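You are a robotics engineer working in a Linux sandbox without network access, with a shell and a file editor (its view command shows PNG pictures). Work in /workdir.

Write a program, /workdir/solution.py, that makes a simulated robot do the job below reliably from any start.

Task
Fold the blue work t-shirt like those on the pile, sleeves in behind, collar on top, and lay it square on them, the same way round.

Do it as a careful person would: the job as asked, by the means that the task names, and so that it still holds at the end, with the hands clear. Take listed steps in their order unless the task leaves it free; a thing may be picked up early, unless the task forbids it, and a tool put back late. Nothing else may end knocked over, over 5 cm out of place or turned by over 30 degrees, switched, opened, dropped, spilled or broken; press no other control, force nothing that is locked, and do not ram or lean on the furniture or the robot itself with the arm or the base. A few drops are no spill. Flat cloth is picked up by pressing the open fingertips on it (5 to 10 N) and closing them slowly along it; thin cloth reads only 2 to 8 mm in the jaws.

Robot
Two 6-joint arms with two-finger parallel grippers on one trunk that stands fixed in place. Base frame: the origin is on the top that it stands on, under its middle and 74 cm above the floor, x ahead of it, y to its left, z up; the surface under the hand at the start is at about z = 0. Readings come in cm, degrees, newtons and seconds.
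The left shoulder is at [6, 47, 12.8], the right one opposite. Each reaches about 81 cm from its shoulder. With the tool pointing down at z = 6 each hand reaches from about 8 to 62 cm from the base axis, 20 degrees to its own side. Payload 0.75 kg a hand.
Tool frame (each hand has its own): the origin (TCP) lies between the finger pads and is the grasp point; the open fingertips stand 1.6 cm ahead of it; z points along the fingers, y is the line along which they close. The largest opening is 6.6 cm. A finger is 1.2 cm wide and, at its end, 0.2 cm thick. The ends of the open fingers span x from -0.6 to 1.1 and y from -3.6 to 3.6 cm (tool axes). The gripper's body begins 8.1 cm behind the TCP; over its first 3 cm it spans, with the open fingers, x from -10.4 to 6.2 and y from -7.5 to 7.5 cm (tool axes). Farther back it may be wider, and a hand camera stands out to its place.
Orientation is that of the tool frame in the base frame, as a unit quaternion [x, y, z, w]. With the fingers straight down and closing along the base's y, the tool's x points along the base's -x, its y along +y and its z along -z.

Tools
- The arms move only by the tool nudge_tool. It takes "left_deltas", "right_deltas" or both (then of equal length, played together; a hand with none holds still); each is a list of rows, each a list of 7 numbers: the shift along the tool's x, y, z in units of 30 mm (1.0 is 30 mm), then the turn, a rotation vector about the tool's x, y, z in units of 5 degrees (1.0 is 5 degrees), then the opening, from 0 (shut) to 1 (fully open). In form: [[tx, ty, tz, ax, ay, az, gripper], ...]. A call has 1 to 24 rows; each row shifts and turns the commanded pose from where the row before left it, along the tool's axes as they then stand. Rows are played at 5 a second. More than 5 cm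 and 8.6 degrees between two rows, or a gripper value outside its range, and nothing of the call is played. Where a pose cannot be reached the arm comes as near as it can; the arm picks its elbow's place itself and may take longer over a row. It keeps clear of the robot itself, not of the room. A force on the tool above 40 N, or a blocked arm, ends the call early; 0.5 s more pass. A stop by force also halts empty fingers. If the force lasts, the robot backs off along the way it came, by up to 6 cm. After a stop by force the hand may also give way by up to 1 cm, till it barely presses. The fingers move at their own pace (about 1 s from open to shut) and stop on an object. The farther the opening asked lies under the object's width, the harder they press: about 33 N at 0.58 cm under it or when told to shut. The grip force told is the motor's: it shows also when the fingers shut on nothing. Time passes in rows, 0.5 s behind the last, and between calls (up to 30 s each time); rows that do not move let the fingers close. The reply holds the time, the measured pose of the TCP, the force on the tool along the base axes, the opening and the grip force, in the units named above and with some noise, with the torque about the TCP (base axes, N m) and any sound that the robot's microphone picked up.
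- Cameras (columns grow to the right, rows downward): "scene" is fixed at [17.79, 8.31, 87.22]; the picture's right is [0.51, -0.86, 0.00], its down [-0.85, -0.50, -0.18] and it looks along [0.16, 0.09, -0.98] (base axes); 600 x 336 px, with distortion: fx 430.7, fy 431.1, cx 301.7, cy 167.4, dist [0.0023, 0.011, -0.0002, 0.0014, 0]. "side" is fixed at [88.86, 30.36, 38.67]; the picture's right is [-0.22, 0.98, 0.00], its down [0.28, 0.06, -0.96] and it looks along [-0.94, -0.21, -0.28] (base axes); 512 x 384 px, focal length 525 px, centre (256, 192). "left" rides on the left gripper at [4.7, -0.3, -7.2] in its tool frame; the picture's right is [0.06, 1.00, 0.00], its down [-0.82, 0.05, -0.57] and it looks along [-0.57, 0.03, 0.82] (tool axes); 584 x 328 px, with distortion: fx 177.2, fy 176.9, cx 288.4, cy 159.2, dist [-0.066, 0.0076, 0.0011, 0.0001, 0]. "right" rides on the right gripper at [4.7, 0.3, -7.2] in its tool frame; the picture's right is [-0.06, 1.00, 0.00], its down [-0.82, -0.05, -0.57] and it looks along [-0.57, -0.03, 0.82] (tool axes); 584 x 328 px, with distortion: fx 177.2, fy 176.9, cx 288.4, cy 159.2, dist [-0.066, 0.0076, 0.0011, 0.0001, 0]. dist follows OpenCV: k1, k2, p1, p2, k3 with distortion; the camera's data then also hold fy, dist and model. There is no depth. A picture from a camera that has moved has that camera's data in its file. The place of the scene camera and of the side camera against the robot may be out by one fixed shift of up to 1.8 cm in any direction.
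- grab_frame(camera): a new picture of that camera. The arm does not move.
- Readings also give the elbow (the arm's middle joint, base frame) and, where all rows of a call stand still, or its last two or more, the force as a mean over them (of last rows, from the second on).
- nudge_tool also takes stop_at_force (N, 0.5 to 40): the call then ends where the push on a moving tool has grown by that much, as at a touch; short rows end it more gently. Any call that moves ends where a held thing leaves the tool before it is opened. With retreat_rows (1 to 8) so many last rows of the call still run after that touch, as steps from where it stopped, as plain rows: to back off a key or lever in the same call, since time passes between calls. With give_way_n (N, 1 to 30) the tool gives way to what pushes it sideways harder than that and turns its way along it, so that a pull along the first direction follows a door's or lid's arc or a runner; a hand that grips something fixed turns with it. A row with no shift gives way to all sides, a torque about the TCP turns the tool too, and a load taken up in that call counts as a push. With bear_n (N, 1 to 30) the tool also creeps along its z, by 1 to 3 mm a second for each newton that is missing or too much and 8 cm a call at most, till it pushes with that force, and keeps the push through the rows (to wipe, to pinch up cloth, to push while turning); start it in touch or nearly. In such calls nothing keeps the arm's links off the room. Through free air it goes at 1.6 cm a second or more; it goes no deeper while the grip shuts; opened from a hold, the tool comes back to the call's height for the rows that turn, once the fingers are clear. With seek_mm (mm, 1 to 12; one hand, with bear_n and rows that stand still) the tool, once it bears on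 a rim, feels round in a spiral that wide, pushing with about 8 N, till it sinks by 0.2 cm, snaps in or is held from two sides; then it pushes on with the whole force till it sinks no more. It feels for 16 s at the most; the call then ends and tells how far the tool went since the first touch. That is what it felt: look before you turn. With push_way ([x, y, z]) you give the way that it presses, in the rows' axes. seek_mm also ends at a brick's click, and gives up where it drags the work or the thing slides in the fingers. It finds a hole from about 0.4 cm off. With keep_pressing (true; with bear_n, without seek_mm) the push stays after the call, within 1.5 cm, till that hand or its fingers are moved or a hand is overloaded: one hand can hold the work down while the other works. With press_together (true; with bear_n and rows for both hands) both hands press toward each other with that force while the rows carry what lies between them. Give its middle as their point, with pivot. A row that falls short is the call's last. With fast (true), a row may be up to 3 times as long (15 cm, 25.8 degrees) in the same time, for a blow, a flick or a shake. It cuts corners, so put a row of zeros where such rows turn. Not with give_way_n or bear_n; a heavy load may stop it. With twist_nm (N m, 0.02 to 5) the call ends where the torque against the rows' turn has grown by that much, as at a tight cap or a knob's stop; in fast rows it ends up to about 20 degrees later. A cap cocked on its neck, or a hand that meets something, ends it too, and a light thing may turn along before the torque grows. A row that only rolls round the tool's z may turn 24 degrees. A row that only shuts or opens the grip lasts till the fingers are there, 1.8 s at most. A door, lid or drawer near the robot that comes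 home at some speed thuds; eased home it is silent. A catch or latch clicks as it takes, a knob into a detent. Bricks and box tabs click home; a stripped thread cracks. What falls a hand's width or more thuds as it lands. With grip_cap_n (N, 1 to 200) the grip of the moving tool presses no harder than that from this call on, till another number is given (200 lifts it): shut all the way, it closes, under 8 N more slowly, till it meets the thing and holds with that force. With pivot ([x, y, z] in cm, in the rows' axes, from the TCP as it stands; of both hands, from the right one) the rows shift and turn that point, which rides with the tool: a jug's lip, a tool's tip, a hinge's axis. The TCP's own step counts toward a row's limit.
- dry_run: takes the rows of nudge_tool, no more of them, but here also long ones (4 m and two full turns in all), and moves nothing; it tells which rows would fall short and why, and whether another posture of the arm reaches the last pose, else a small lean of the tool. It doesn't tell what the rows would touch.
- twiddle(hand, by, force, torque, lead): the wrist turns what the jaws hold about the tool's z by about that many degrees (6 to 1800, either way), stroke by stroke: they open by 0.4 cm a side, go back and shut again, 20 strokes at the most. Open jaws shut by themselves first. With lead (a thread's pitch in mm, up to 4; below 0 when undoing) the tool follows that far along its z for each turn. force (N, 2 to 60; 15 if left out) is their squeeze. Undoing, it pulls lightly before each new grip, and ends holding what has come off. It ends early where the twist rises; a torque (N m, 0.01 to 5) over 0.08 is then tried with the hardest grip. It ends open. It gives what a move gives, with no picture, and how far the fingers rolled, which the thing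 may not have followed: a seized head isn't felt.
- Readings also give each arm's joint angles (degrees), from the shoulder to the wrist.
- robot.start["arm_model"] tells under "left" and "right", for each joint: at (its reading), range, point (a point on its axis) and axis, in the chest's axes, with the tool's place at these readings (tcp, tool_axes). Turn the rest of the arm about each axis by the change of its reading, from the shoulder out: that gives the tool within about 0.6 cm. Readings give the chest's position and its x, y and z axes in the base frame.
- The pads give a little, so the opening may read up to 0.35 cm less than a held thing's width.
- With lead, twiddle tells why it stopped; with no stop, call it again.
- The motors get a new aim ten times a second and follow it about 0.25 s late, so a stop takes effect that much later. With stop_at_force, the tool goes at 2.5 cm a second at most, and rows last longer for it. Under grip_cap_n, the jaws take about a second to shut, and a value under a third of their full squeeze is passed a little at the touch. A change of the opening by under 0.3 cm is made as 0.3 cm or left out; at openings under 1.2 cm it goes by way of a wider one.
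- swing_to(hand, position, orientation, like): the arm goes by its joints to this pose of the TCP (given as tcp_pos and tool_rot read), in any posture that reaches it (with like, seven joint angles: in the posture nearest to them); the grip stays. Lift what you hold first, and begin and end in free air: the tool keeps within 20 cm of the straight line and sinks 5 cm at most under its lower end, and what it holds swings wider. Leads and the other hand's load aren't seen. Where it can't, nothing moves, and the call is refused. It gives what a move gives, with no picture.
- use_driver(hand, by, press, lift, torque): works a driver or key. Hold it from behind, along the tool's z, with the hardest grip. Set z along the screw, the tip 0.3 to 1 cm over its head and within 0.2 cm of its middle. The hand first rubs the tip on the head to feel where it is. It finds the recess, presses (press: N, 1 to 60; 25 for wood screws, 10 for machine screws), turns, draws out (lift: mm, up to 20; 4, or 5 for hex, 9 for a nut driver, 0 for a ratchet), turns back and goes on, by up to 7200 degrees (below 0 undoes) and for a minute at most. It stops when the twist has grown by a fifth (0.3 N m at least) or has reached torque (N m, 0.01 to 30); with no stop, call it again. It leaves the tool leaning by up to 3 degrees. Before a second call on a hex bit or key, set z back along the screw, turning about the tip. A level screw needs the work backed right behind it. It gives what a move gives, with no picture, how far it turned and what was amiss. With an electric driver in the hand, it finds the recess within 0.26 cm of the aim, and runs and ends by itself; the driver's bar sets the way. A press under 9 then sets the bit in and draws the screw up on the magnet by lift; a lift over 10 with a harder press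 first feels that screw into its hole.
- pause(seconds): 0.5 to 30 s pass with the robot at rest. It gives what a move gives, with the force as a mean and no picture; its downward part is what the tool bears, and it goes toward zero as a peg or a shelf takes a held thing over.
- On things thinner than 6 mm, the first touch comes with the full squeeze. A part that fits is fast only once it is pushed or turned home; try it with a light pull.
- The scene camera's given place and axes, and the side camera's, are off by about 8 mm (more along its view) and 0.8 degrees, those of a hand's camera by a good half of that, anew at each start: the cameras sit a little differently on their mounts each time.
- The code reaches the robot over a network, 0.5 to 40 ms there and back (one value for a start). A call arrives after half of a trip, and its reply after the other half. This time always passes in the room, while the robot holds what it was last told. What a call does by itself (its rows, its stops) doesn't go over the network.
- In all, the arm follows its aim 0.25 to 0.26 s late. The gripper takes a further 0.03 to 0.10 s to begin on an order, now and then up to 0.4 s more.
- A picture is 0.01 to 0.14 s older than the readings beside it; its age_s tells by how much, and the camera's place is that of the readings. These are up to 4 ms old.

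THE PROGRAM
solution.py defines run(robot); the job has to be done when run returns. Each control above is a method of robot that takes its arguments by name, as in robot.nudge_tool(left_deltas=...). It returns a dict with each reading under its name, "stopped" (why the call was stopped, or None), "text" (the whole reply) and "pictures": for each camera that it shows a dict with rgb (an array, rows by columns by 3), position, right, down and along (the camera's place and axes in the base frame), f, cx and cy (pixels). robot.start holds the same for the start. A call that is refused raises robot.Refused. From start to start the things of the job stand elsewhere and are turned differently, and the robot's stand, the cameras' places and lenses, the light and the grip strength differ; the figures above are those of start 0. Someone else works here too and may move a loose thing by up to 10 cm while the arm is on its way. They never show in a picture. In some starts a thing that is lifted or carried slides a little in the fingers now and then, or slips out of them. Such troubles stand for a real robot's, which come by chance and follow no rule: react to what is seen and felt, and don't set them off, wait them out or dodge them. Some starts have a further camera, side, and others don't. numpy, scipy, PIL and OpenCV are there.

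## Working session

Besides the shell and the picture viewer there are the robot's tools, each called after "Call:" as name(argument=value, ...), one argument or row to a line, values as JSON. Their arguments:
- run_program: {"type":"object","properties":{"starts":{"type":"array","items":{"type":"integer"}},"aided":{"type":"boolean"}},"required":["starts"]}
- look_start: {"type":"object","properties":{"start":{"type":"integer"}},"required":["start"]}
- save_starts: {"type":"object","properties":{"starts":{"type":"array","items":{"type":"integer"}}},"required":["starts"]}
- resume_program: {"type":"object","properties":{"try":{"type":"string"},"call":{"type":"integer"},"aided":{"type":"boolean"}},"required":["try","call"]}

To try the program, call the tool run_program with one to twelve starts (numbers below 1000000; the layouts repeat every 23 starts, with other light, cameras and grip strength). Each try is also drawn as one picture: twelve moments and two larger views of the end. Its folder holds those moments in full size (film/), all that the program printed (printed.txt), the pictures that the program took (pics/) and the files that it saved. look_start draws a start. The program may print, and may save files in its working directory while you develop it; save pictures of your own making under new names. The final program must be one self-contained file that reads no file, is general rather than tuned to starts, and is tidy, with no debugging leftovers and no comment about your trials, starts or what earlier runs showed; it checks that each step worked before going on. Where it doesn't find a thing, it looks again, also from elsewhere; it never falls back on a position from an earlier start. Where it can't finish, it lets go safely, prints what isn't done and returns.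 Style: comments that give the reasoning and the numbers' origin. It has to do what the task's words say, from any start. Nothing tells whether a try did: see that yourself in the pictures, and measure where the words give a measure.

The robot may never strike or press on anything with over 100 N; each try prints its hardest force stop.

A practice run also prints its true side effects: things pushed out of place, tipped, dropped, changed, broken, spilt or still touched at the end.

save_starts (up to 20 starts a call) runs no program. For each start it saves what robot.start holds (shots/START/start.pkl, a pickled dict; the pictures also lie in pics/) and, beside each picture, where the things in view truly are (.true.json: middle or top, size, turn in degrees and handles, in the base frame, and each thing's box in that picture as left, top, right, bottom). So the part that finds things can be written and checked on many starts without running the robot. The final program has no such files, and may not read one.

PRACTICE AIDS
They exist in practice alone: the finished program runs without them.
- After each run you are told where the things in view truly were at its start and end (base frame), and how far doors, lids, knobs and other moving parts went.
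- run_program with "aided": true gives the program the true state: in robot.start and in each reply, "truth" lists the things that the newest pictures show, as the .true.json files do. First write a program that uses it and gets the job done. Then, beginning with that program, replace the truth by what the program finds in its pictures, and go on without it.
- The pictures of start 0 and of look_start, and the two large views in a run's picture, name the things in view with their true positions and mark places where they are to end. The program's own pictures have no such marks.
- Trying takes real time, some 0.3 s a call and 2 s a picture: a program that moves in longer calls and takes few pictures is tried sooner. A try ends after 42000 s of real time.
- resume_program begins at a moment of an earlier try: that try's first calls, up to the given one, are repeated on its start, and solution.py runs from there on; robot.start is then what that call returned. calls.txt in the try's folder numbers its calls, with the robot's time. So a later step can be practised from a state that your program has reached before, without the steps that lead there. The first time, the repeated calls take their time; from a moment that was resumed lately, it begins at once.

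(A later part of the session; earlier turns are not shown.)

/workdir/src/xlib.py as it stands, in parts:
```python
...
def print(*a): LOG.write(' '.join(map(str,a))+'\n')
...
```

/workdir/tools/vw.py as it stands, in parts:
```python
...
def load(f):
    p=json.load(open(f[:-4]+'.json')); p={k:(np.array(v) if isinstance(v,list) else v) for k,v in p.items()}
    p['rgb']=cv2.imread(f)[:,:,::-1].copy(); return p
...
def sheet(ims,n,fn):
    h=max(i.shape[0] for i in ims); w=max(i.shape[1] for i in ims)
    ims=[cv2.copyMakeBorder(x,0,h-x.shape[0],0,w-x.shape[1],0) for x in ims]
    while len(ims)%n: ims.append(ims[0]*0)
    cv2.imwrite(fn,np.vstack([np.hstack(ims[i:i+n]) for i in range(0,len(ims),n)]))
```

View /workdir/out/a.png

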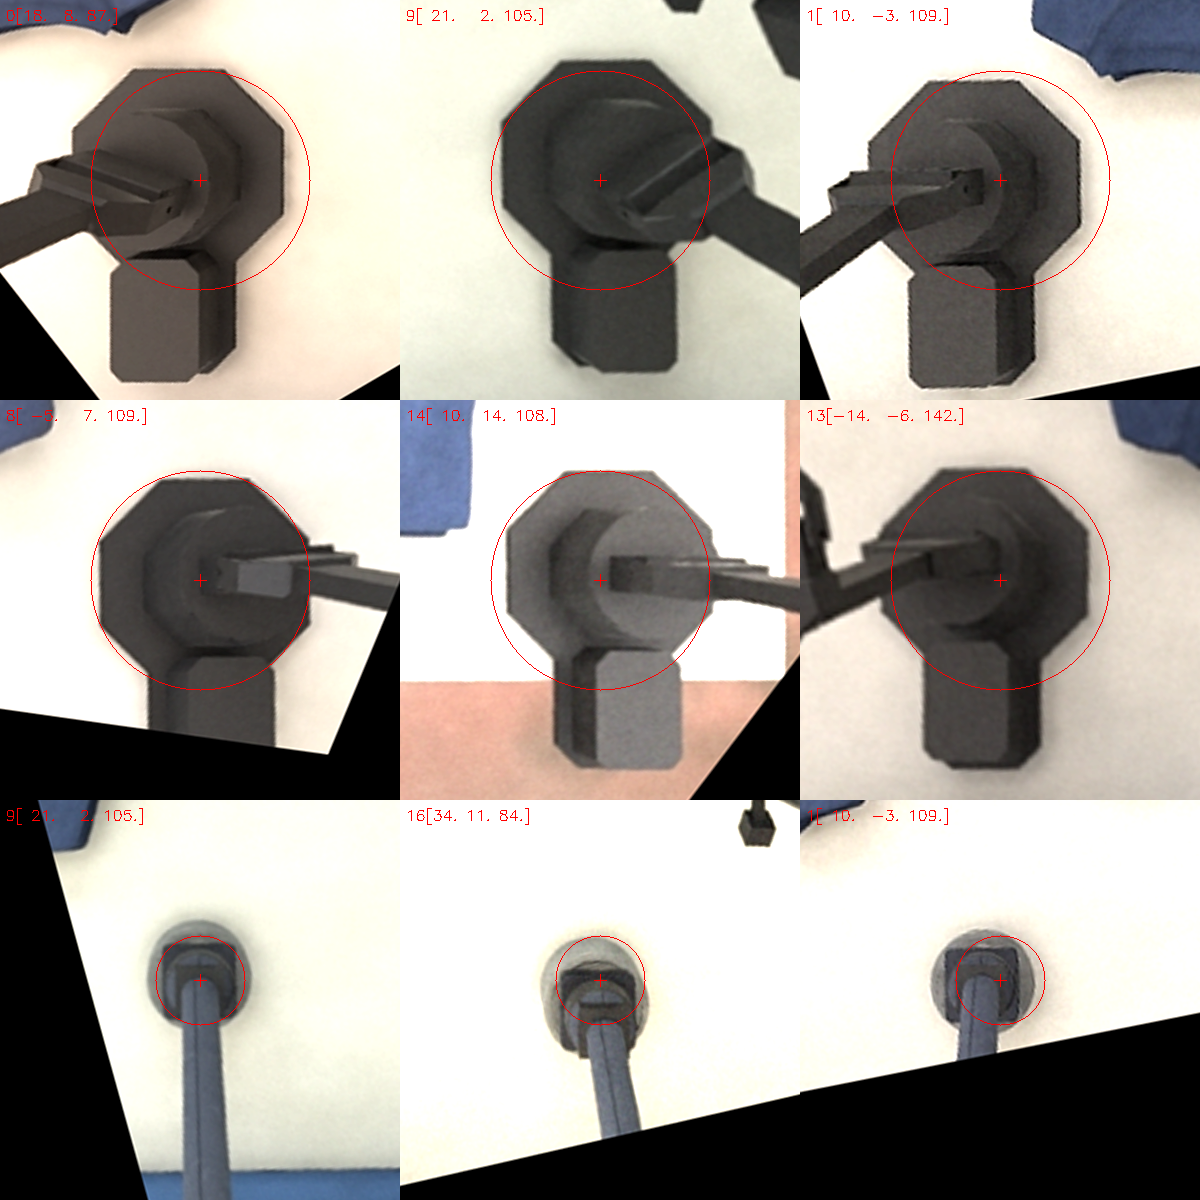

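```bash
cd /workdir; cat > src/motion.py <<'E'
import time, numpy as np
from scipy.spatial.transform import Rotation as Rot
LOG=open('log.txt','a',buffering=1); TXT=open('text.txt','a',buffering=1)
def log(*a): LOG.write(' '.join(map(str,a))+'\n')
def rr(v,n=1): return np.round(np.array(v,float),n).tolist()

NEAR, FAR = 'P', 'N'
P, N = 'P', 'N'
SHOULDER = {P: np.array([6., 47., 12.8]), N: np.array([6., -47., 12.8])}
UPPER, FORE, HAND = 30.58, 30.0, 19.97
DOWN = Rot.from_quat([0, 1, 0, 0])
class Stopped(Exception): pass

def azimuth(hand, p):
    d = np.asarray(p[:2]) - SHOULDER[hand][:2]
    return float(np.degrees(np.arctan2(d[1], d[0])))

def lean(hand, p, wish=0., ease=56.):
    """Outward tilt nearest to wish with which the hand reaches p; None if none does."""
    t = np.arange(-30., 135., .5)
    r = np.hypot(*(np.asarray(p[:2]) - SHOULDER[hand][:2])) - HAND * np.sin(np.radians(t))
    z = p[2] - SHOULDER[hand][2] + HAND * np.cos(np.radians(t))
    d = np.hypot(r, z)
    c = np.clip(d, 5, UPPER + FORE - 1e-6)
    upper = np.degrees(np.arctan2(r, z) - np.arccos((UPPER**2 + c * c - FORE**2) / (2 * UPPER * c)))
    bend = 180 - np.degrees(np.arccos((UPPER**2 + FORE**2 - c * c) / (2 * UPPER * FORE)))
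    wrist = 180 - upper - bend - t
    ok = (d < 59.6) & (wrist > 12) & (wrist < 120) & (upper < 79) & (r > 5)
    if not ok.any():
        return None
    cost = np.abs(t - wish) + 3 * np.maximum(d - ease, 0)**2 + .05 * np.maximum(35 - wrist, 0)**2
    return float(t[np.argmin(np.where(ok, cost, np.inf))])

class Arms:
    """pose = x, y, z, twist, wish tilt, grip in the mirrored frame"""
    def __init__(s, robot, side):
        s.robot, s.side, s.last = robot, side, robot.start
        s.name = {P: 'left', N: 'right'} if side > 0 else {P: 'right', N: 'left'}
        s.pose, s.rot, s.t0 = {}, {}, time.time()
        for h in (P, N):
            s.pose[h] = np.r_[np.zeros(5), min(1., s.opening(h) / 6.6) if s.opening(h) > .6 else 0.]
            s.sync(h)
    def mirror(s, p):
        p = np.array(p, float); p[..., 1] *= s.side
        return p
    def at(s, h): return s.mirror(s.last[s.name[h] + '_tcp_pos'])
    def opening(s, h): return s.last[s.name[h] + '_opening']
    def force(s, h): return s.mirror(s.last[s.name[h] + '_contact_force'])
    def orientation(s, h, q, tilt):
        a = azimuth(h, q)
        return Rot.from_euler('ZY', [s.side * a, -tilt], degrees=True) * DOWN * Rot.from_euler('z', s.side * (a - q[3]), degrees=True)
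    def sync(s, h):
        s.rot[h] = R = Rot.from_quat(s.last[s.name[h] + '_tool_rot'])
        p = s.at(h); a = azimuth(h, p)
        z = s.mirror(R.apply([0, 0, 1]))
        tilt = np.degrees(np.arctan2(z[0] * np.cos(np.radians(a)) + z[1] * np.sin(np.radians(a)), -z[2]))
        roll = s.side * np.degrees((s.orientation(h, [*p, a], tilt).inv() * R).as_rotvec()[2])
        s.pose[h] = np.r_[p, a - roll, 0., s.pose[h][5]]
    def reachable(s, h, q, ease):
        q = q.copy()
        for _ in range(120):
            tilt = lean(h, q, q[4], ease)
            if tilt is not None:
                return q, tilt
            d = q[:3] - SHOULDER[h]
            q[:3] += d / np.linalg.norm(d) * (-.3 if np.linalg.norm(d) > 60 else .3)
        raise Stopped('out of reach')
    def go(s, *ways, step=9., ease=56., **kw):
        hands = [h for h in (P, N) if any(h in w for w in ways)]
        cur = {h: s.pose[h].copy() for h in hands}
        rows, poses, fast = {h: [] for h in hands}, [], False
        pos, rot = {h: s.pose[h][:3].copy() for h in hands}, {h: s.rot[h] for h in hands}
        for w in ways:
            goal = {h: cur[h].copy() for h in hands}
            for h in hands:
                for i, v in enumerate(w.get(h, ())):
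                    if v is not None:
                        goal[h][i] = azimuth(h, goal[h]) if isinstance(v, str) else v
            n = w.get('n') or int(np.ceil(max(1, *[np.linalg.norm(goal[h][:3] - cur[h][:3]) / w.get('step', step) for h in hands])))
            for k in range(1, n + 1):
                aim = {}
                for h in hands:
                    q, tilt = s.reachable(h, cur[h] + (goal[h] - cur[h]) * k / n, w.get('ease', ease))
                    aim[h] = q, s.orientation(h, q, tilt)
                    if k == n and np.linalg.norm(q[:3]-goal[h][:3])>.5: log('   clipped',h,rr(goal[h][:3]),rr(q[:3]))
                turn = {h: (rot[h].inv() * aim[h][1]).as_rotvec() for h in hands}
                parts = int(np.ceil(max(1, *[max(np.degrees(np.linalg.norm(turn[h])) / 20, np.linalg.norm(aim[h][0][:3] - pos[h]) / 14) for h in hands])))
                shift = {h: (aim[h][0][:3] - pos[h]) / parts for h in hands}
                for _ in range(parts):
                    for h in hands:
                        rv = turn[h] / parts
                        rows[h].append([float(v) for v in (*rot[h].inv().apply(s.mirror(shift[h])) / 3, *np.degrees(rv) / 5, np.clip(aim[h][0][5], 0, 1))])
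                        fast |= bool(np.linalg.norm(shift[h]) > 4.95 or np.degrees(np.linalg.norm(rv)) > 8.5)
                        pos[h], rot[h] = pos[h] + shift[h], rot[h] * Rot.from_rotvec(rv)
                    poses.append({h: (np.r_[pos[h], aim[h][0][3:]], rot[h]) for h in hands})
            cur = goal
        if fast: kw['fast'] = True
        for i in range(0, len(poses), 24):
            t = time.time()
            s.last = L = s.robot.nudge_tool(**{s.name[h] + '_deltas': rows[h][i:i + 24] for h in hands}, **kw)
            for h, (q, R) in poses[min(i + 24, len(poses)) - 1].items():
                s.pose[h], s.rot[h] = q, R
            TXT.write(L['text'] + '\n\n')
            log(f"t={L['time']} w={time.time()-s.t0:.0f} n={len(poses)}", *[f"{h}{rr(s.pose[h][[0,1,2,3]])} t{np.degrees(np.arccos(-s.rot[h].apply([0,0,1])[2])):.0f} e{rr(s.at(h)-s.pose[h][:3])} F{rr(s.force(h),0)} o{s.opening(h)}" for h in hands])
            ex = [l for l in L['text'].split('\n') if not l.startswith(('left_', 'right_', 'time', 'chest'))]
            if ex: log('    >>', ex)
            if L['stopped'] or 'out of reach' in L['text']:
                for h in hands: s.sync(h)
                raise Stopped(L['stopped'] or 'short')
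    def twist_for(s, h, p, along, tilt):
        """twist that closes the fingers along the given direction (deg), as far as the tilt allows"""
        a = azimuth(h, p)
        roll = (a - (along - 90) + 90) % 180 - 90
        most = 90 if tilt < 4 else np.degrees(np.arcsin(4 / tilt))
        return a - np.clip(roll, -most, most)
    def pinch(s, spots, gap=.55, z=0., deep=.6, above=10.):
        """spots: hand -> (x, y, closing direction)"""
        over, low = {}, {}
        for h, (x, y, along) in spots.items():
            tilt = lean(h, [x, y, z + 1], 0, 58.8) or 0
            over[h] = [x, y, z + above, s.twist_for(h, (x, y), along, tilt), tilt, gap]
            low[h] = z + 1.6 * np.cos(np.radians(tilt)) + .6 * np.sin(np.radians(tilt)) - deep
        s.go(over, {h: [None, None, low[h] + 2.5] for h in spots}, {**{h: [None, None, low[h]] for h in spots}, 'n': 2},
             *[{**{h: [None] * 5 + [gap * g] for h in spots}, 'n': 1} for g in (1, .75, .5, .25, 0, 0, 0)], ease=58.8)
    def drop(s, hands, gap=.45, up=12):
        s.go({**{h: [None, None, s.pose[h][2] + .1, None, None, gap] for h in hands}, 'n': 1},
             {**{h: [None, None, s.pose[h][2] + .5] for h in hands}, 'n': 3},
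             {h: [None, None, s.pose[h][2] + up] for h in hands}, step=4.5)
E
cat > solution.py <<'E'
import sys,os; sys.path.insert(0,'/workdir/src')
from motion import *
def run(robot):
    try: run_(robot)
    except Stopped as e: log('STOPPED',e)
def unit(v): v=np.array(v,float); return v/np.linalg.norm(v)
def ang(v): return np.degrees(np.arctan2(v[1],v[0]))
def run_(robot):
    st=int(os.getcwd().split('start')[-1]); var=st//23
    T={}
    def look(tag,*cams):
        for c in cams or ('scene','side'):
            try: r=robot.grab_frame(camera=c)
            except robot.Refused: continue
            for t in r.get('truth',[]):
                if t['name'].startswith('blue'): T['tee']=t
                elif t['name'].startswith('folded') and t['centre'][2]>4: T['pile']=t
        t=T['tee']; log('  #',tag,{k:v for k,v in t.items() if k not in('name','corners','box')})
    look('start','scene')
    side=1 if T['pile']['centre'][1]>0 else -1
    a=Arms(robot,side); M=a.mirror
    K=lambda i:M(T['tee']['own_corners'][i])[:2]
    neck=lambda:M(T['tee']['neck'])[:2]
    mid=lambda:M(T['tee']['centre'])[:2]
    def park(): a.go({P:[34,40,35,'a',0],N:[40,-62,38,'a',0]},step=12)
    a.go({P:[34,40,32,'a'],N:[None,None,28,'a']})
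    d=unit(mid()-K(1)); a.pinch({N:(*(K(1)+1.5*d),ang(d)+90)})
    a.go({N:[None,None,25,None,0]},{N:[22,0,66,'a']},step=7)
    a.go({N:[20,3,63,'a']},{N:[33,-37,57,'a']},step=5)
    look('trail')
    d=unit(a.pose[N][:2]-K(3)); a.pinch({P:(*(K(3)+1.5*d),ang(d)+90)})
    a.go({P:[None,None,15,None,0]},{P:[38,30,50,'a'],N:[38,-35,60,'a']},{P:[38,38,62,'a'],N:[38,-38,62,'a']},{'n':2},step=7)
    a.go({P:[28,38,50,'a'],N:[28,-38,50,'a']},{P:[48,38,22,'a'],N:[48,-38,22,'a']},step=4.5)
    a.drop([P],up=3); a.go({P:[36,45,35,'a']})
    look('flap')
    d=unit(mid()-K(2)); a.pinch({P:(*(K(2)+1.5*d),ang(d)+90)})
    a.go({P:[None,None,15,None,0]},{P:[36,15,50,'a'],N:[38,-32,45,'a']},{P:[34,18,68,'a'],N:[34,-35,59,'a']},step=7)
    look('hang')
    a.go({P:[26,-12,58,'a'],N:[32,-63,49,'a']},{P:[13,-13,59,'a'],N:[18,-64,49,'a']},{'n':1},{P:[54,-13,19,'a'],N:[56,-64,9,'a']},{P:[44,-13,8,'a'],N:[50,-64,4,'a']},step=4.5)
    a.drop([P,N]); park(); look('laid')
    # fold-line flip
    def frame(hem,sgn=1):
        # near hem corner at (23.5,63), neck at (0,1.6): returns origin,u (toward near side),v (toward hem)
        w=unit(hem-neck()); th=np.arctan2(23.5,61.4); c,s_=np.cos(th),np.sin(th)
        v=np.array([c*w[0]-s_*w[1],s_*w[0]+c*w[1]]); u=np.array([v[1],-v[0]])
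        return u,v
    hem=K(0); u,v=frame(hem); log('  u,v',rr(u,2),rr(v,2),'len',np.linalg.norm(hem-neck()))
    F=13.8
    ps=neck()+F*u+3.6*v; pn=hem-(23.5-F)*u-2*v
    a.pinch({P:(*ps,ang(u)),N:(*pn,ang(u))})
    L=np.linalg.norm(ps-pn)+.5
    yp=-7.5; yn=yp-L
    a.go({P:[ps[0]+6,yp,14,None,0],N:[pn[0]+6,yn,14,None,0]},{P:[28,yp,40],N:[30,yn,40]},{P:[11,yp,52],N:[18,yn+.5,52]},{'n':2 if var<2 else 1},step=4.9 if var<2 else 8)
    if var<2: look('hang2')
    a.go({P:[21,yp,38],N:[21,yn,38]},{P:[55,yp,7],N:[55,yn,5]},{P:[56,yp,5.5],N:[56,yn,3]},step=4.5)
    far=np.array([a.at(P)[:2],a.at(N)[:2]])
    a.drop([P,N]); park(); look('flipped')
    v=unit(far[1]-far[0]); u=np.array([v[1],-v[0]]); o=far[0]+2*F*u
    def refl(p): return p-2*((p-o)@u)*u
    ps=K(2)-2*u+1.5*v; pn=K(1)-1.5*u-1.5*v
    if ps[0]<10: ps=ps+(10-ps[0])*np.array([1,.4])
    a.pinch({P:(*ps,ang(u)),N:(*pn,ang(u))})
    ways=[]
    for th in np.radians(np.linspace(15,180,12)):
        w={}
        for h,p in((P,ps),(N,pn)):
            r=(p-o)@u; q=p-r*u*(1-np.cos(th)); w[h]=[*q,1.5+(2 if h==N else 4)*th/np.pi+.75*r*np.sin(th),None,0]
        ways.append(w)
    a.go(*ways,step=4.9)
    a.drop([P,N]); park(); look('strip')
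    top=neck()-((neck()-o)@u)*u
    ps=top-2.2*u+4*v; pn=top-(2*F-2.2)*u+4*v
    along=ang(v) if var%2==0 else ang(u)
    a.pinch({P:(*ps,along),N:(*pn,along)},gap=.6,deep=.5)
    W=np.linalg.norm(ps-pn)/2+.3
    c=M(T['pile']['centre'])[:2]; yaw=side*(T['pile']['yaw']-90)
    tw={h:a.pose[h][3] for h in(P,N)}; a0=ang(ps-pn)%360
    def pair(x,y,z,b):
        e=W*np.array([np.cos(np.radians(b)),np.sin(np.radians(b))])
        return {P:[x+e[0],y+e[1],z,tw[P]+b-a0,0],N:[x-e[0],y-e[1],z,tw[N]+b-a0,0]}
    m=(ps+pn)/2
    a.go(pair(m[0],m[1],10,a0),pair(m[0]-4,m[1]-3,35,a0-10),pair(30,-8,58,140),pair(26,0,67,90+yaw),{'n':2},step=4.5)
    look('hang3')
    e=np.array([np.cos(np.radians(yaw)),np.sin(np.radians(yaw))])
    a.go(pair(*(c-7.5*e),67,90+yaw),{'n':4},step=3)
    look('over')
    a.go(pair(*(c-7*e),64,90+yaw),pair(*(c+18*e),39,90+yaw),step=4)
    look('reverse')
    a.go(pair(*(c-8*e),15,90+yaw),pair(*(c-13*e),9.5,90+yaw),step=4)
    a.drop([P,N]); park(); look('done')
E
python - <<'E'
import sys,os; os.chdir('/tmp'); sys.path.insert(0,'/workdir/src')
from motion import *
for h,p in [(N,(22,0,66)),(N,(20,3,63)),(P,(13,-13,59)),(N,(18,-64,49)),(P,(54,-13,19)),(P,(56,-7.5,5.5)),(N,(22,4,67)),(N,(47,4,39)),(P,(22,28,67)),(P,(16,28,9.5)),(N,(33,-37,57)),(N,(20,-64,1))]: print(h,p,lean(h,p))
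E
```

```text
N (22, 0, 66) 102.0
N (20, 3, 63) 97.5
P (13, -13, 59) 100.5
N (18, -64, 49) 24.0
P (54, -13, 19) 70.0
P (56, -7.5, 5.5) 53.0
N (22, 4, 67) 108.5
N (47, 4, 39) 71.5
P (22, 28, 67) 83.0
P (16, 28, 9.5) 0.0
N (33, -37, 57) 56.5
N (20, -64, 1) 0.0
```

```bash
cd /workdir; cat > tools/mock.py <<'E'
"""kinematic stand-in, to catch coding errors only"""
import sys,os,pickle,json,numpy as np,importlib.util
from scipy.spatial.transform import Rotation as Rot
class Mock:
    class Refused(Exception): pass
    def __init__(s,st,truths=None):
        s.start=pickle.load(open(f'/workdir/shots/{st}/start.pkl','rb')); s.s={k:v for k,v in s.start.items() if k!='pictures'}
        s.truth=json.load(open(f'/workdir/shots/{st}/pics/000_scene.true.json'))['things']; s.start['truth']=s.truth; s.truths=truths or {}; s.k=0
    def nudge_tool(s,left_deltas=None,right_deltas=None,fast=False,**kw):
        s.s=dict(s.s)
        for h,rows in(('left',left_deltas),('right',right_deltas)):
            if not rows: continue
            assert len(rows)<=24
            p=np.array(s.s[h+'_tcp_pos']); R=Rot.from_quat(s.s[h+'_tool_rot'])
            for r in rows:
                r=np.array(r); m=3 if fast else 1
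                assert np.linalg.norm(r[:3])*3<=5*m and np.linalg.norm(r[3:6])*5<=8.6*m and 0<=r[6]<=1,r
                p=p+R.apply(r[:3]*3); R=R*Rot.from_rotvec(np.radians(r[3:6]*5))
            s.s[h+'_tcp_pos']=p.tolist(); s.s[h+'_tool_rot']=R.as_quat().tolist(); s.s[h+'_opening']=max(.25,round(r[6]*6.6,2)); n=len(rows)
        s.s['time']=round(s.s['time']+.2*n+.5,1); s.s['stopped']=None; s.s['text']='time'
        return s.s
    def grab_frame(s,camera):
        if camera=='scene':
            s.k+=1
            if s.k in s.truths: [t for t in s.truth if t['name'].startswith('blue')][0].update(s.truths[s.k])
        return {'pictures':{camera:s.start['pictures'][camera]},'truth':s.truth}
def go(st,truths=None):
    d=f'/tmp/mock_start{st}'; os.system(f'rm -rf {d}; mkdir -p {d}'); os.chdir(d)
    sp=importlib.util.spec_from_file_location('sol','/workdir/solution.py'); m=importlib.util.module_from_spec(sp); sp.loader.exec_module(m)
    m.run(Mock(st%23,truths))
E
python - <<'E'
import sys; sys.path.insert(0,'/workdir/tools')
import mock
oc=lambda *a:[[*p,0] for p in a]
mock.go(8,{2:dict(own_corners=oc((0,0),(0,0),(0,0),(24,-10))),3:dict(own_corners=oc((0,0),(0,0),(24,-11),(24,-10)),centre=[45,0,0]),
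 5:dict(own_corners=oc((16,-66),(0,0),(24,-11),(5,-14)),neck=[39,-4.6,0]),7:dict(own_corners=oc((16,-66),(18,-66),(8,-14),(5,-14)),neck=[42,-4.6,0])})
E
grep -v '#' /tmp/mock_start8/log.txt | sed -E 's/ e\[[^]]*\] F\[[^]]*\]//g'
```

```text
t=0.7 w=0 n=1 P[34.0, 40.0, 32.0, -14.0] tnan o6.6 N[33.9, -46.1, 28.0, 1.8] t0 o6.6
t=4.2 w=0 n=15 N[34.1, -9.6, 1.0, 63.4] t0 o0.25
t=6.9 w=0 n=11 N[22.0, 0.0, 66.0, 71.2] t102 o0.25
t=9.4 w=0 n=10 N[33.0, -37.0, 57.0, 20.3] t57 o0.25
t=13.3 w=0 n=17 P[24.5, -11.4, 1.1, -71.6] t7 o0.25
t=16.8 w=0 n=15 P[38.0, 38.0, 62.0, -15.7] t74 o0.25 N[38.0, -38.0, 62.0, 15.7] t74 o0.25
t=19.7 w=0 n=12 P[48.0, 38.0, 22.0, -12.1] tnan o0.25 N[48.0, -38.0, 22.0, 12.1] tnan o0.25
t=21.2 w=0 n=5 P[48.0, 38.0, 25.0, -12.1] tnan o2.97
t=22.1 w=0 n=2 P[36.0, 45.0, 35.0, -3.8] tnan o2.97
t=26.0 w=0 n=17 P[25.3, -10.3, 1.0, -124.5] t5 o0.25
t=28.9 w=0 n=12 P[34.0, 18.0, 68.0, -46.0] t97 o0.25 N[34.0, -35.0, 59.0, 23.2] t64 o0.25
t=34.2 w=0 n=30 P[47.7, -13.0, 25.2, -56.3] t68 o0.25 N[50.2, -64.0, 15.2, -24.3] tnan o0.25
t=35.9 w=0 n=30 P[44.0, -13.0, 8.0, -57.7] t48 o0.25 N[50.0, -64.0, 4.0, -21.1] tnan o0.25
t=37.8 w=0 n=7 P[44.0, -13.0, 20.0, -57.7] t58 o2.97 N[50.0, -64.0, 16.0, -21.1] tnan o2.97
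t=39.7 w=0 n=7 P[34.0, 40.0, 35.0, -14.0] t0 o2.97 N[40.0, -62.0, 38.0, -23.8] t8 o2.97
  u,v [-1.0, -0.01] [0.01, -1.0] len 65.56645483782084
t=43.6 w=0 n=17 P[25.2, -8.3, 1.0, -89.6] t0 o0.25 N[25.7, -63.9, 1.0, -89.6] t0 o0.25
t=47.3 w=0 n=16 P[11.0, -7.5, 52.0, -89.6] t76 o0.25 N[18.0, -63.1, 52.0, -89.6] t33 o0.25
t=51.0 w=0 n=16 P[56.0, -7.5, 5.5, -89.6] t53 o0.25 N[56.0, -63.6, 3.0, -89.6] t0 o0.25
t=52.9 w=0 n=7 P[56.0, -7.5, 17.5, -89.6] t62 o2.97 N[56.0, -63.6, 15.0, -89.6] t2 o2.97
t=55.0 w=0 n=8 P[34.0, 40.0, 35.0, -14.0] t0 o2.97 N[40.0, -62.0, 38.0, -23.8] t8 o2.97
t=59.1 w=0 n=18 P[10.0, -15.5, 1.1, -90.0] t11 o0.25 N[19.5, -64.5, 1.0, -90.0] tnan o0.25
t=62.0 w=0 n=12 P[46.8, -15.5, 5.5, -90.0] t55 o0.25 N[37.3, -64.5, 3.5, -90.0] t0 o0.25
t=63.9 w=0 n=7 P[46.8, -15.5, 17.5, -90.0] t63 o2.97 N[37.3, -64.5, 15.5, -90.0] tnan o2.97
t=66.0 w=0 n=8 P[34.0, 40.0, 35.0, -14.0] t0 o2.97 N[40.0, -62.0, 38.0, -23.8] t8 o2.97
t=69.9 w=0 n=17 P[30.6, -8.6, 1.2, -24.3] t6 o0.25 N[53.8, -8.6, 1.2, 6.5] t8 o0.25
t=74.8 w=0 n=22 P[27.7, 11.8, 67.0, -122.3] t96 o0.25 N[24.3, -11.8, 67.0, -91.5] t94 o0.25
t=77.3 w=0 n=10 P[22.9, 28.7, 67.0, -122.3] t84 o0.25 N[19.6, 5.2, 67.0, -91.5] t109 o0.25
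t=79.8 w=0 n=10 P[48.2, 25.2, 39.0, -122.3] t33 o0.25 N[44.9, 1.6, 39.0, -91.5] t63 o0.25
t=82.5 w=0 n=11 P[17.5, 29.5, 9.5, -122.3] t0 o0.25 N[14.2, 5.9, 9.5, -91.5] t0 o0.25
t=84.4 w=0 n=7 P[17.5, 29.5, 21.5, -122.3] t0 o2.97 N[14.2, 5.9, 21.5, -91.5] t13 o2.97
t=86.3 w=0 n=7 P[34.0, 40.0, 35.0, -14.0] tnan o2.97 N[40.0, -62.0, 38.0, -23.8] t8 o2.97/workdir/src/motion.py:104: RuntimeWarning: invalid value encountered in arccos
  log(f"t={L['time']} w={time.time()-s.t0:.0f} n={len(poses)}", *[f"{h}{rr(s.pose[h][[0,1,2,3]])} t{np.degrees(np.arccos(-s.rot[h].apply([0,0,1])[2])):.0f} e{rr(s.at(h)-s.pose[h][:3])} F{rr(s.force(h),0)} o{s.opening(h)}" for h in hands])
```

```bash
cd /workdir; python - <<'E'
s=open('solution.py').read()
s=s.replace("{P:[55,yp,7],N:[55,yn,5]},{P:[56,yp,5.5],N:[56,yn,3]}","{P:[52,yp,9.5,'a'],N:[52,yn,7]},{P:[55,yp,7.5,'a'],N:[56,yn,3]}")
s=s.replace("np.sin(th),None,0]","np.sin(th),'a' if h==P else None,0]")
open('solution.py','w').write(s)
s=open('src/motion.py').read()
s=s.replace("np.arccos(-s.rot[h].apply([0,0,1])[2])","np.arccos(np.clip(-s.rot[h].apply([0,0,1])[2],-1,1))")
open('src/motion.py','w').write(s)
E
```

```text
(no output)
```

Call:
run_program(
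  starts=[8,31,54,77,11,34,57,80,15,38,61,84],
  aided=true,
)

```text
start 8: the program ran to its end; ended at 53 s after 25 calls; force stops 0; side effects: work tee is still touched; picture: runs/008_start8/film.png
truly, at the start (base frame, cm): blue work t-shirt middle [28.5, -20.9, 4.4], its own corners (two of the hem, then the upper outer ends) [[26.8, -27.7, 0.1], [34.8, -8.3, 0.9], [36.2, -18.4, 0.1], [33.8, -21.5, 0.1]], the middle of its top edge [37.9, -17.4, 0.1], 14% lying open; folded blue t-shirt middle [28.7, 15.9, 4.9], turned 82.0 degrees; folded blue t-shirt middle [27.5, 16.1, 2.9], turned 83.0 degrees; folded blue t-shirt middle [28.2, 16.6, 0.9], turned 81.0 degrees
truly, at the end (base frame, cm): blue work t-shirt middle [36.2, -29.6, 0.9], its own corners (two of the hem, then the upper outer ends) [[16.2, -62.3, 0.2], [49.0, -62.8, 2.1], [44.0, -12.8, 2.7], [29.0, -12.7, 0.1]], the middle of its top edge [34.2, -16.7, 1.0], 62% lying open; folded blue t-shirt middle [27.5, 16.1, 2.9], turned 83.0 degrees; folded blue t-shirt middle [28.2, 16.6, 0.9], turned 81.0 degrees; folded blue t-shirt middle [28.7, 15.9, 4.9], turned 82.0 degrees

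start 31: the program ran to its end; ended at 57 s after 25 calls; force stops 0; side effects: work tee is still touched; picture: runs/008_start31/film.png
truly, at the start (base frame, cm): blue work t-shirt middle [28.5, -20.9, 4.4], its own corners (two of the hem, then the upper outer ends) [[26.8, -27.7, 0.1], [34.8, -8.3, 0.9], [36.2, -18.4, 0.1], [33.8, -21.5, 0.1]], the middle of its top edge [37.9, -17.4, 0.1], 14% lying open; folded blue t-shirt middle [28.7, 15.9, 4.9], turned 82.0 degrees; folded blue t-shirt middle [27.5, 16.1, 2.9], turned 83.0 degrees; folded blue t-shirt middle [28.2, 16.6, 0.9], turned 81.0 degrees
truly, at the end (base frame, cm): blue work t-shirt middle [39.4, -28.1, 1.1], its own corners (two of the hem, then the upper outer ends) [[17.7, -57.7, 0.2], [49.8, -63.3, 3.1], [50.4, -18.1, 1.2], [21.2, -12.8, 0.1]], the middle of its top edge [42.0, -16.5, 2.7], 56% lying open; folded blue t-shirt middle [27.5, 16.1, 2.9], turned 83.0 degrees; folded blue t-shirt middle [28.2, 16.6, 0.9], turned 81.0 degrees; folded blue t-shirt middle [28.7, 15.9, 4.9], turned 82.0 degrees

start 54: the program ran to its end; ended at 26 s after 10 calls; force stops 0; side effects: work tee is still touched; picture: runs/008_start54/film.png
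truly, at the start (base frame, cm): blue work t-shirt middle [28.5, -20.9, 4.4], its own corners (two of the hem, then the upper outer ends) [[26.8, -27.7, 0.1], [34.8, -8.3, 0.9], [36.2, -18.4, 0.1], [33.8, -21.5, 0.1]], the middle of its top edge [37.9, -17.4, 0.1], 14% lying open; folded blue t-shirt middle [28.7, 15.9, 4.9], turned 82.0 degrees; folded blue t-shirt middle [27.5, 16.1, 2.9], turned 83.0 degrees; folded blue t-shirt middle [28.2, 16.6, 0.9], turned 81.0 degrees
truly, at the end (base frame, cm): blue work t-shirt middle [32.3, 13.9, 29.1], its own corners (two of the hem, then the upper outer ends) [[38.0, -0.6, 12.6], [32.5, -30.7, 42.6], [37.0, 6.1, 11.4], [39.5, 36.8, 12.6]], the middle of its top edge [34.5, 32.4, 20.0], 15% lying open; folded blue t-shirt middle [28.7, 15.9, 4.9], turned 82.0 degrees; folded blue t-shirt middle [27.5, 16.1, 2.9], turned 83.0 degrees; folded blue t-shirt middle [28.2, 16.6, 0.9], turned 81.0 degrees

start 77: the program ran to its end; ended at 17 s after 9 calls; force stops 1, the hardest at 40 N; side effects: work tee is still touched; picture: runs/008_start77/film.png
truly, at the start (base frame, cm): blue work t-shirt middle [28.5, -20.9, 4.4], its own corners (two of the hem, then the upper outer ends) [[26.8, -27.7, 0.1], [34.8, -8.3, 0.9], [36.2, -18.4, 0.1], [33.8, -21.5, 0.1]], the middle of its top edge [37.9, -17.4, 0.1], 14% lying open; folded blue t-shirt middle [28.7, 15.9, 4.9], turned 82.0 degrees; folded blue t-shirt middle [27.5, 16.1, 2.9], turned 83.0 degrees; folded blue t-shirt middle [28.2, 16.6, 0.9], turned 81.0 degrees
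truly, at the end (base frame, cm): blue work t-shirt middle [32.4, -30.0, 13.8], its own corners (two of the hem, then the upper outer ends) [[37.0, -29.5, 9.8], [34.1, -36.3, 57.0], [28.2, -36.6, 0.5], [41.7, -32.2, 0.2]], the middle of its top edge [18.9, -18.9, 0.2], 14% lying open; folded blue t-shirt middle [27.5, 16.1, 2.9], turned 83.0 degrees; folded blue t-shirt middle [28.2, 16.6, 0.9], turned 81.0 degrees; folded blue t-shirt middle [28.7, 15.9, 4.9], turned 82.0 degrees

start 11: the program ran to its end; ended at 22 s after 9 calls; force stops 1, the hardest at 40 N; side effects: work tee is still touched; picture: runs/008_start11/film.png
truly, at the start (base frame, cm): blue work t-shirt middle [38.2, -12.9, 4.4], its own corners (two of the hem, then the upper outer ends) [[39.4, -19.8, 0.1], [39.0, 1.2, 0.8], [44.3, -7.5, 0.1], [43.3, -11.3, 0.1]], the middle of its top edge [45.5, -5.9, 0.1], 13% lying open; folded blue t-shirt middle [28.6, 17.7, 4.9], turned 85.0 degrees; folded blue t-shirt middle [27.4, 17.6, 2.9], turned 86.0 degrees; folded blue t-shirt middle [28.1, 18.5, 0.9], turned 83.0 degrees
truly, at the end (base frame, cm): blue work t-shirt middle [32.7, -30.4, 13.4], its own corners (two of the hem, then the upper outer ends) [[37.0, -32.5, 10.3], [35.0, -36.5, 56.4], [28.2, -39.2, 0.1], [49.2, -21.3, 0.1]], the middle of its top edge [14.8, -21.7, 1.5], 17% lying open; folded blue t-shirt middle [27.4, 17.6, 2.9], turned 86.0 degrees; folded blue t-shirt middle [28.1, 18.5, 0.9], turned 83.0 degrees; folded blue t-shirt middle [28.6, 17.7, 4.9], turned 85.0 degrees

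start 34: the program ran to its end; ended at 17 s after 9 calls; force stops 1, the hardest at 40 N; side effects: work tee is still touched; picture: runs/008_start34/film.png
truly, at the start (base frame, cm): blue work t-shirt middle [38.2, -12.9, 4.4], its own corners (two of the hem, then the upper outer ends) [[39.4, -19.8, 0.1], [39.0, 1.2, 0.8], [44.3, -7.5, 0.1], [43.3, -11.3, 0.1]], the middle of its top edge [45.5, -5.9, 0.1], 13% lying open; folded blue t-shirt middle [28.6, 17.7, 4.9], turned 85.0 degrees; folded blue t-shirt middle [27.4, 17.6, 2.9], turned 86.0 degrees; folded blue t-shirt middle [28.1, 18.5, 0.9], turned 83.0 degrees
truly, at the end (base frame, cm): blue work t-shirt middle [33.2, -30.9, 13.8], its own corners (two of the hem, then the upper outer ends) [[36.0, -31.1, 10.2], [34.3, -36.6, 57.4], [29.6, -40.5, 0.3], [49.2, -23.0, 0.1]], the middle of its top edge [14.6, -22.5, 0.8], 17% lying open; folded blue t-shirt middle [27.4, 17.6, 2.9], turned 86.0 degrees; folded blue t-shirt middle [28.6, 17.7, 4.9], turned 85.0 degrees; folded blue t-shirt middle [28.1, 18.5, 0.9], turned 83.0 degrees

start 57: the program ran to its end; ended at 54 s after 25 calls; force stops 0; side effects: work tee is still touched; picture: runs/008_start57/film.png
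truly, at the start (base frame, cm): blue work t-shirt middle [38.2, -12.9, 4.4], its own corners (two of the hem, then the upper outer ends) [[39.4, -19.8, 0.1], [39.0, 1.2, 0.8], [44.3, -7.5, 0.1], [43.3, -11.3, 0.1]], the middle of its top edge [45.5, -5.9, 0.1], 13% lying open; folded blue t-shirt middle [28.6, 17.7, 4.9], turned 85.0 degrees; folded blue t-shirt middle [27.4, 17.6, 2.9], turned 86.0 degrees; folded blue t-shirt middle [28.1, 18.5, 0.9], turned 83.0 degrees
truly, at the end (base frame, cm): blue work t-shirt middle [34.9, -31.3, 0.9], its own corners (two of the hem, then the upper outer ends) [[18.1, -65.3, 1.2], [52.6, -63.4, 2.2], [43.1, -13.1, 1.4], [29.8, -15.7, 0.1]], the middle of its top edge [32.1, -8.5, 1.0], 64% lying open; folded blue t-shirt middle [27.4, 17.6, 2.9], turned 86.0 degrees; folded blue t-shirt middle [28.6, 17.7, 4.9], turned 85.0 degrees; folded blue t-shirt middle [28.1, 18.5, 0.9], turned 83.0 degrees

start 80: the program ran to its end; ended at 77 s after 33 calls; force stops 1, the hardest at 40 N; side effects: work tee is still touched; picture: runs/008_start80/film.png
truly, at the start (base frame, cm): blue work t-shirt middle [38.2, -12.9, 4.4], its own corners (two of the hem, then the upper outer ends) [[39.4, -19.8, 0.1], [39.0, 1.2, 0.8], [44.3, -7.5, 0.1], [43.3, -11.3, 0.1]], the middle of its top edge [45.5, -5.9, 0.1], 13% lying open; folded blue t-shirt middle [28.6, 17.7, 4.9], turned 85.0 degrees; folded blue t-shirt middle [27.4, 17.6, 2.9], turned 86.0 degrees; folded blue t-shirt middle [28.1, 18.5, 0.9], turned 83.0 degrees
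truly, at the end (base frame, cm): blue work t-shirt middle [33.3, -25.5, 1.4], its own corners (two of the hem, then the upper outer ends) [[24.9, -29.8, 0.1], [32.9, -35.5, 0.7], [55.7, -7.5, 0.7], [18.8, -22.1, 0.1]], the middle of its top edge [26.2, -5.4, 0.3], 43% lying open; folded blue t-shirt middle [28.1, 18.5, 0.9], turned 83.0 degrees; folded blue t-shirt middle [27.4, 17.6, 2.9], turned 86.0 degrees; folded blue t-shirt middle [28.6, 17.7, 4.9], turned 85.0 degrees

start 15: the program ran to its end; ended at 22 s after 9 calls; force stops 1, the hardest at 58 N; side effects: work tee is still touched; picture: runs/008_start15/film.png
truly, at the start (base frame, cm): blue work t-shirt middle [36.2, -24.2, 4.4], its own corners (two of the hem, then the upper outer ends) [[37.8, -31.0, 0.1], [36.1, -10.0, 0.8], [42.0, -18.5, 0.1], [41.2, -22.3, 0.1]], the middle of its top edge [43.0, -16.8, 0.1], 14% lying open; folded blue t-shirt middle [30.6, 16.7, 4.9], turned 99.0 degrees; folded blue t-shirt middle [29.7, 15.5, 2.9], turned 100.0 degrees; folded blue t-shirt middle [30.1, 15.9, 0.9], turned 97.0 degrees
truly, at the end (base frame, cm): blue work t-shirt middle [32.1, -28.5, 12.7], its own corners (two of the hem, then the upper outer ends) [[38.3, -31.1, 8.9], [34.1, -36.4, 56.3], [26.2, -31.4, 0.1], [44.7, -24.8, 0.1]], the middle of its top edge [19.5, -22.2, 0.2], 15% lying open; folded blue t-shirt middle [29.7, 15.5, 2.9], turned 100.0 degrees; folded blue t-shirt middle [30.6, 16.7, 4.9], turned 99.0 degrees; folded blue t-shirt middle [30.1, 15.9, 0.9], turned 97.0 degrees

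start 38: the program ran to its end; ended at 72 s after 34 calls; force stops 0; side effects: work tee is still touched; picture: runs/008_start38/film.png
truly, at the start (base frame, cm): blue work t-shirt middle [36.2, -24.2, 4.4], its own corners (two of the hem, then the upper outer ends) [[37.8, -31.0, 0.1], [36.1, -10.0, 0.8], [42.0, -18.5, 0.1], [41.2, -22.3, 0.1]], the middle of its top edge [43.0, -16.8, 0.1], 14% lying open; folded blue t-shirt middle [30.6, 16.7, 4.9], turned 99.0 degrees; folded blue t-shirt middle [29.7, 15.5, 2.9], turned 100.0 degrees; folded blue t-shirt middle [30.1, 15.9, 0.9], turned 97.0 degrees
truly, at the end (base frame, cm): blue work t-shirt middle [42.7, -22.8, 1.6], its own corners (two of the hem, then the upper outer ends) [[37.8, -35.4, 1.1], [34.1, -39.6, 0.2], [38.2, -19.6, 0.5], [43.1, -13.9, 2.3]], the middle of its top edge [37.1, -12.9, 0.8], 28% lying open; folded blue t-shirt middle [29.7, 15.5, 2.9], turned 100.0 degrees; folded blue t-shirt middle [30.1, 15.9, 0.9], turned 97.0 degrees; folded blue t-shirt middle [30.6, 16.7, 4.9], turned 99.0 degrees

start 61: the program ran to its end; ended at 11 s after 4 calls; force stops 0; side effects: none; picture: runs/008_start61/film.png
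truly, at the start (base frame, cm): blue work t-shirt middle [36.2, -24.2, 4.4], its own corners (two of the hem, then the upper outer ends) [[37.8, -31.0, 0.1], [36.1, -10.0, 0.8], [42.0, -18.5, 0.1], [41.1, -22.3, 0.1]], the middle of its top edge [43.0, -16.8, 0.1], 14% lying open; folded blue t-shirt middle [30.6, 16.6, 4.9], turned 99.0 degrees; folded blue t-shirt middle [29.7, 15.5, 2.9], turned 100.0 degrees; folded blue t-shirt middle [30.1, 15.9, 0.9], turned 97.0 degrees
truly, at the end (base frame, cm): blue work t-shirt middle [36.2, -24.2, 4.4], its own corners (two of the hem, then the upper outer ends) [[37.8, -31.0, 0.1], [37.1, -10.8, 1.1], [42.0, -18.5, 0.1], [41.1, -22.3, 0.1]], the middle of its top edge [43.0, -16.8, 0.1], 14% lying open; folded blue t-shirt middle [30.6, 16.6, 4.9], turned 99.0 degrees; folded blue t-shirt middle [29.7, 15.5, 2.9], turned 100.0 degrees; folded blue t-shirt middle [30.1, 15.9, 0.9], turned 97.0 degrees

start 84: the program ran to its end; ended at 19 s after 9 calls; force stops 1, the hardest at 63 N; side effects: work tee is still touched; picture: runs/008_start84/film.png
truly, at the start (base frame, cm): blue work t-shirt middle [36.2, -24.2, 4.4], its own corners (two of the hem, then the upper outer ends) [[37.8, -31.0, 0.1], [36.1, -10.0, 0.8], [42.0, -18.5, 0.1], [41.2, -22.3, 0.1]], the middle of its top edge [43.0, -16.8, 0.1], 14% lying open; folded blue t-shirt middle [30.6, 16.7, 4.9], turned 99.0 degrees; folded blue t-shirt middle [29.7, 15.5, 2.9], turned 100.0 degrees; folded blue t-shirt middle [30.1, 15.9, 0.9], turned 97.0 degrees
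truly, at the end (base frame, cm): blue work t-shirt middle [32.1, -29.9, 14.2], its own corners (two of the hem, then the upper outer ends) [[38.5, -32.7, 11.3], [33.7, -36.4, 57.5], [27.5, -37.2, 0.8], [45.8, -28.5, 0.2]], the middle of its top edge [15.6, -17.9, 0.2], 16% lying open; folded blue t-shirt middle [29.7, 15.5, 2.9], turned 100.0 degrees; folded blue t-shirt middle [30.1, 15.9, 0.9], turned 97.0 degrees; folded blue t-shirt middle [30.6, 16.7, 4.9], turned 99.0 degrees
```

```bash
cd /workdir; for s in 8 54 77 11 15 61 38 80; do echo == $s; grep -v '#' runs/008_start$s/log.txt | tail -4 | cut -c1-330; done
```

```text
== 8
  u,v [-1.0, 0.03] [-0.03, -1.0] len 48.73079108736077
t=53.3 w=674 n=18 P[20.5, -19.7, 1.1, -86.1] t28 e[-0.4, -0.5, 1.5] F[-4.0, 12.0, 10.0] o0.31 N[25.5, -59.8, 1.0, -91.6] t0 e[0.7, -0.2, 0.8] F[-3.0, 1.0, 20.0] o0.26
    >> ["left joints allow a turn about the tool's z of: [160.0, -180.0]", "right joints allow a turn about the tool's z of: [110.0, -230.0]"]
STOPPED out of reach
== 54
    >> ["left joints allow a turn about the tool's z of: [170.0, -170.0]", "right joints allow a turn about the tool's z of: [170.0, -170.0]"]
t=26.4 w=395 n=12 P[48.0, 38.0, 22.0, -12.1] t0 e[-17.0, -7.0, 20.9] F[1.0, -14.0, -3.0] o0.29 N[48.0, -38.0, 22.0, 12.1] t0 e[-16.4, 6.6, 21.0] F[2.0, 14.0, -4.0] o0.17
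    >> ["left joints allow a turn about the tool's z of: [170.0, -170.0]", "right joints allow a turn about the tool's z of: [170.0, -170.0]", 'stops so far: 1', 'stopped in row 8 (right hand): the arm was blocked; the commanded pose is now the measured one']
STOPPED stopped in row 8 (right hand): the arm was blocked; the commanded pose is now the measured one
== 77
    >> ["left joints allow a turn about the tool's z of: [100.0, -250.0]"]
t=16.6 w=252 n=17 P[38.0, 38.0, 62.0, -15.7] t74 e[-1.4, -60.7, -57.3] F[-9.0, 20.0, 2.0] o0.0 N[38.0, -38.0, 62.0, 15.7] t74 e[-5.0, 1.5, -5.2] F[-4.0, 0.0, -12.0] o0.28
    >> ["left joints allow a turn about the tool's z of: [100.0, -240.0]", "right joints allow a turn about the tool's z of: [170.0, -170.0]", 'stops so far: 1, the hardest at 40 N', 'stopped in row 4 (left hand): the force on the tool passed its limit at 40 N (the readings are from after the stop); the commanded pose is now the
STOPPED stopped in row 4 (left hand): the force on the tool passed its limit at 40 N (the readings are from after the stop); the commanded pose is now the measured one
== 11
    >> ["left joints allow a turn about the tool's z of: [100.0, -240.0]"]
t=22.1 w=339 n=16 P[38.0, 38.0, 62.0, -15.7] t74 e[8.6, -55.0, -57.6] F[-16.0, 22.0, 2.0] o0.0 N[38.0, -38.0, 62.0, 15.7] t74 e[-4.6, 1.2, -5.2] F[-2.0, -0.0, -8.0] o0.22
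    >> ["left joints allow a turn about the tool's z of: [100.0, -240.0]", "right joints allow a turn about the tool's z of: [170.0, -170.0]", 'stops so far: 1, the hardest at 40 N', 'stopped in row 3 (left hand): the force on the tool passed its limit at 40 N (the readings are from after the stop); the commanded pose is now the
STOPPED stopped in row 3 (left hand): the force on the tool passed its limit at 40 N (the readings are from after the stop); the commanded pose is now the measured one
== 15
    >> ["left joints allow a turn about the tool's z of: [110.0, -240.0]"]
t=22.1 w=303 n=16 P[38.0, 38.0, 62.0, -15.7] t74 e[3.9, -57.8, -57.8] F[-9.0, 14.0, 0.0] o0.0 N[38.0, -38.0, 62.0, 15.7] t74 e[-4.9, 1.0, -5.3] F[-4.0, -2.0, -15.0] o0.17
    >> ["left joints allow a turn about the tool's z of: [110.0, -240.0]", "right joints allow a turn about the tool's z of: [170.0, -170.0]", 'stops so far: 1, the hardest at 58 N', 'stopped in row 3 (left hand): the force on the tool passed its limit at 58 N (the readings are from after the stop); the commanded pose is now the
STOPPED stopped in row 3 (left hand): the force on the tool passed its limit at 58 N (the readings are from after the stop); the commanded pose is now the measured one
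== 61
    >> ["right joints allow a turn about the tool's z of: [210.0, -130.0]"]
t=11.3 w=176 n=11 N[22.0, 0.0, 66.0, 71.2] t102 e[14.2, -11.4, -45.9] F[-0.0, -1.0, -1.0] o0.0
    >> ["right joints allow a turn about the tool's z of: [210.0, -130.0]", 'stopped in row 4 (right hand): the held thing left the tool; the commanded pose is now the measured one']
STOPPED stopped in row 4 (right hand): the held thing left the tool; the commanded pose is now the measured one
== 38
    >> ["left joints allow a turn about the tool's z of: [170.0, -170.0]", "right joints allow a turn about the tool's z of: [170.0, -170.0]"]
t=72.4 w=773 n=18 P[40.7, -20.7, 0.7, -66.8] t59 e[0.4, -0.3, 1.2] F[-4.0, 8.0, 2.0] o1.72 N[35.6, -38.1, 1.0, 91.5] t0 e[1.2, 0.3, 1.1] F[2.0, 1.0, 4.0] o1.62
    >> ["left joints allow a turn about the tool's z of: [170.0, -180.0]", "right joints allow a turn about the tool's z of: [250.0, -100.0]", 'stopped in row 14 (left hand): the held thing left the tool; the commanded pose is now the measured one']
STOPPED stopped in row 14 (left hand): the held thing left the tool; the commanded pose is now the measured one
== 80
   clipped P [42.1, -8.8, -16.5] [41.5, -7.9, -16.0]
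t=77.3 w=850 n=23 P[-2.4, -10.2, 5.5, -98.4] t8 e[59.2, 1.3, -3.8] F[-13.0, 14.0, 2.0] o0.27 N[24.2, -35.1, 3.5, 91.8] t0 e[8.6, 0.7, -1.2] F[-3.0, -2.0, 3.0] o0.27
    >> ["left joints allow a turn about the tool's z of: [170.0, -170.0]", "right joints allow a turn about the tool's z of: [240.0, -100.0]", 'stops so far: 1, the hardest at 40 N', 'stopped in row 4 (left hand): the force on the tool passed its limit at 40 N (the readings are from after the stop); the commanded pose is now the
STOPPED stopped in row 4 (left hand): the force on the tool passed its limit at 40 N (the readings are from after the stop); the commanded pose is now the measured one
```

```bash
cd /workdir; cat > tools/sh.py <<'E'
import sys,glob; sys.path.insert(0,'/workdir/tools')
from vw import *
# usage: sh.py run cam ncols width start:idx,idx ...
run,cam,n,w=sys.argv[1],sys.argv[2],int(sys.argv[3]),int(sys.argv[4]); ims=[]
for a in sys.argv[5:]:
    st,_,ix=a.partition(':')
    for c in cam.split(','):
        fs=sorted(glob.glob(f'/workdir/runs/{run}_start{st}/pics/*_{c.replace("top","scene")}.png'))
        for i in ([int(i) for i in ix.split(',')] if ix else range(len(fs))):
            if not -len(fs)<=i<len(fs): continue
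            im=top(load(fs[i]),66,-4,42,-74,s=w/116,gain=1.2) if c=='top' else cv2.imread(fs[i])
            im=cv2.resize(im,(w,int(w*im.shape[0]/im.shape[1])),interpolation=cv2.INTER_AREA)
            cv2.putText(im,f'{st}:{i}',(3,14),0,.5,(0,0,255),1); ims.append(im)
sheet(ims,n,'/workdir/out/a.png')
E
python tools/sh.py 008 top 4 380 38:2,3,5,6,7,8 80:2,3,5,6,7 8:2,3,5 31:5 57:5
```

```text
(no output)
```

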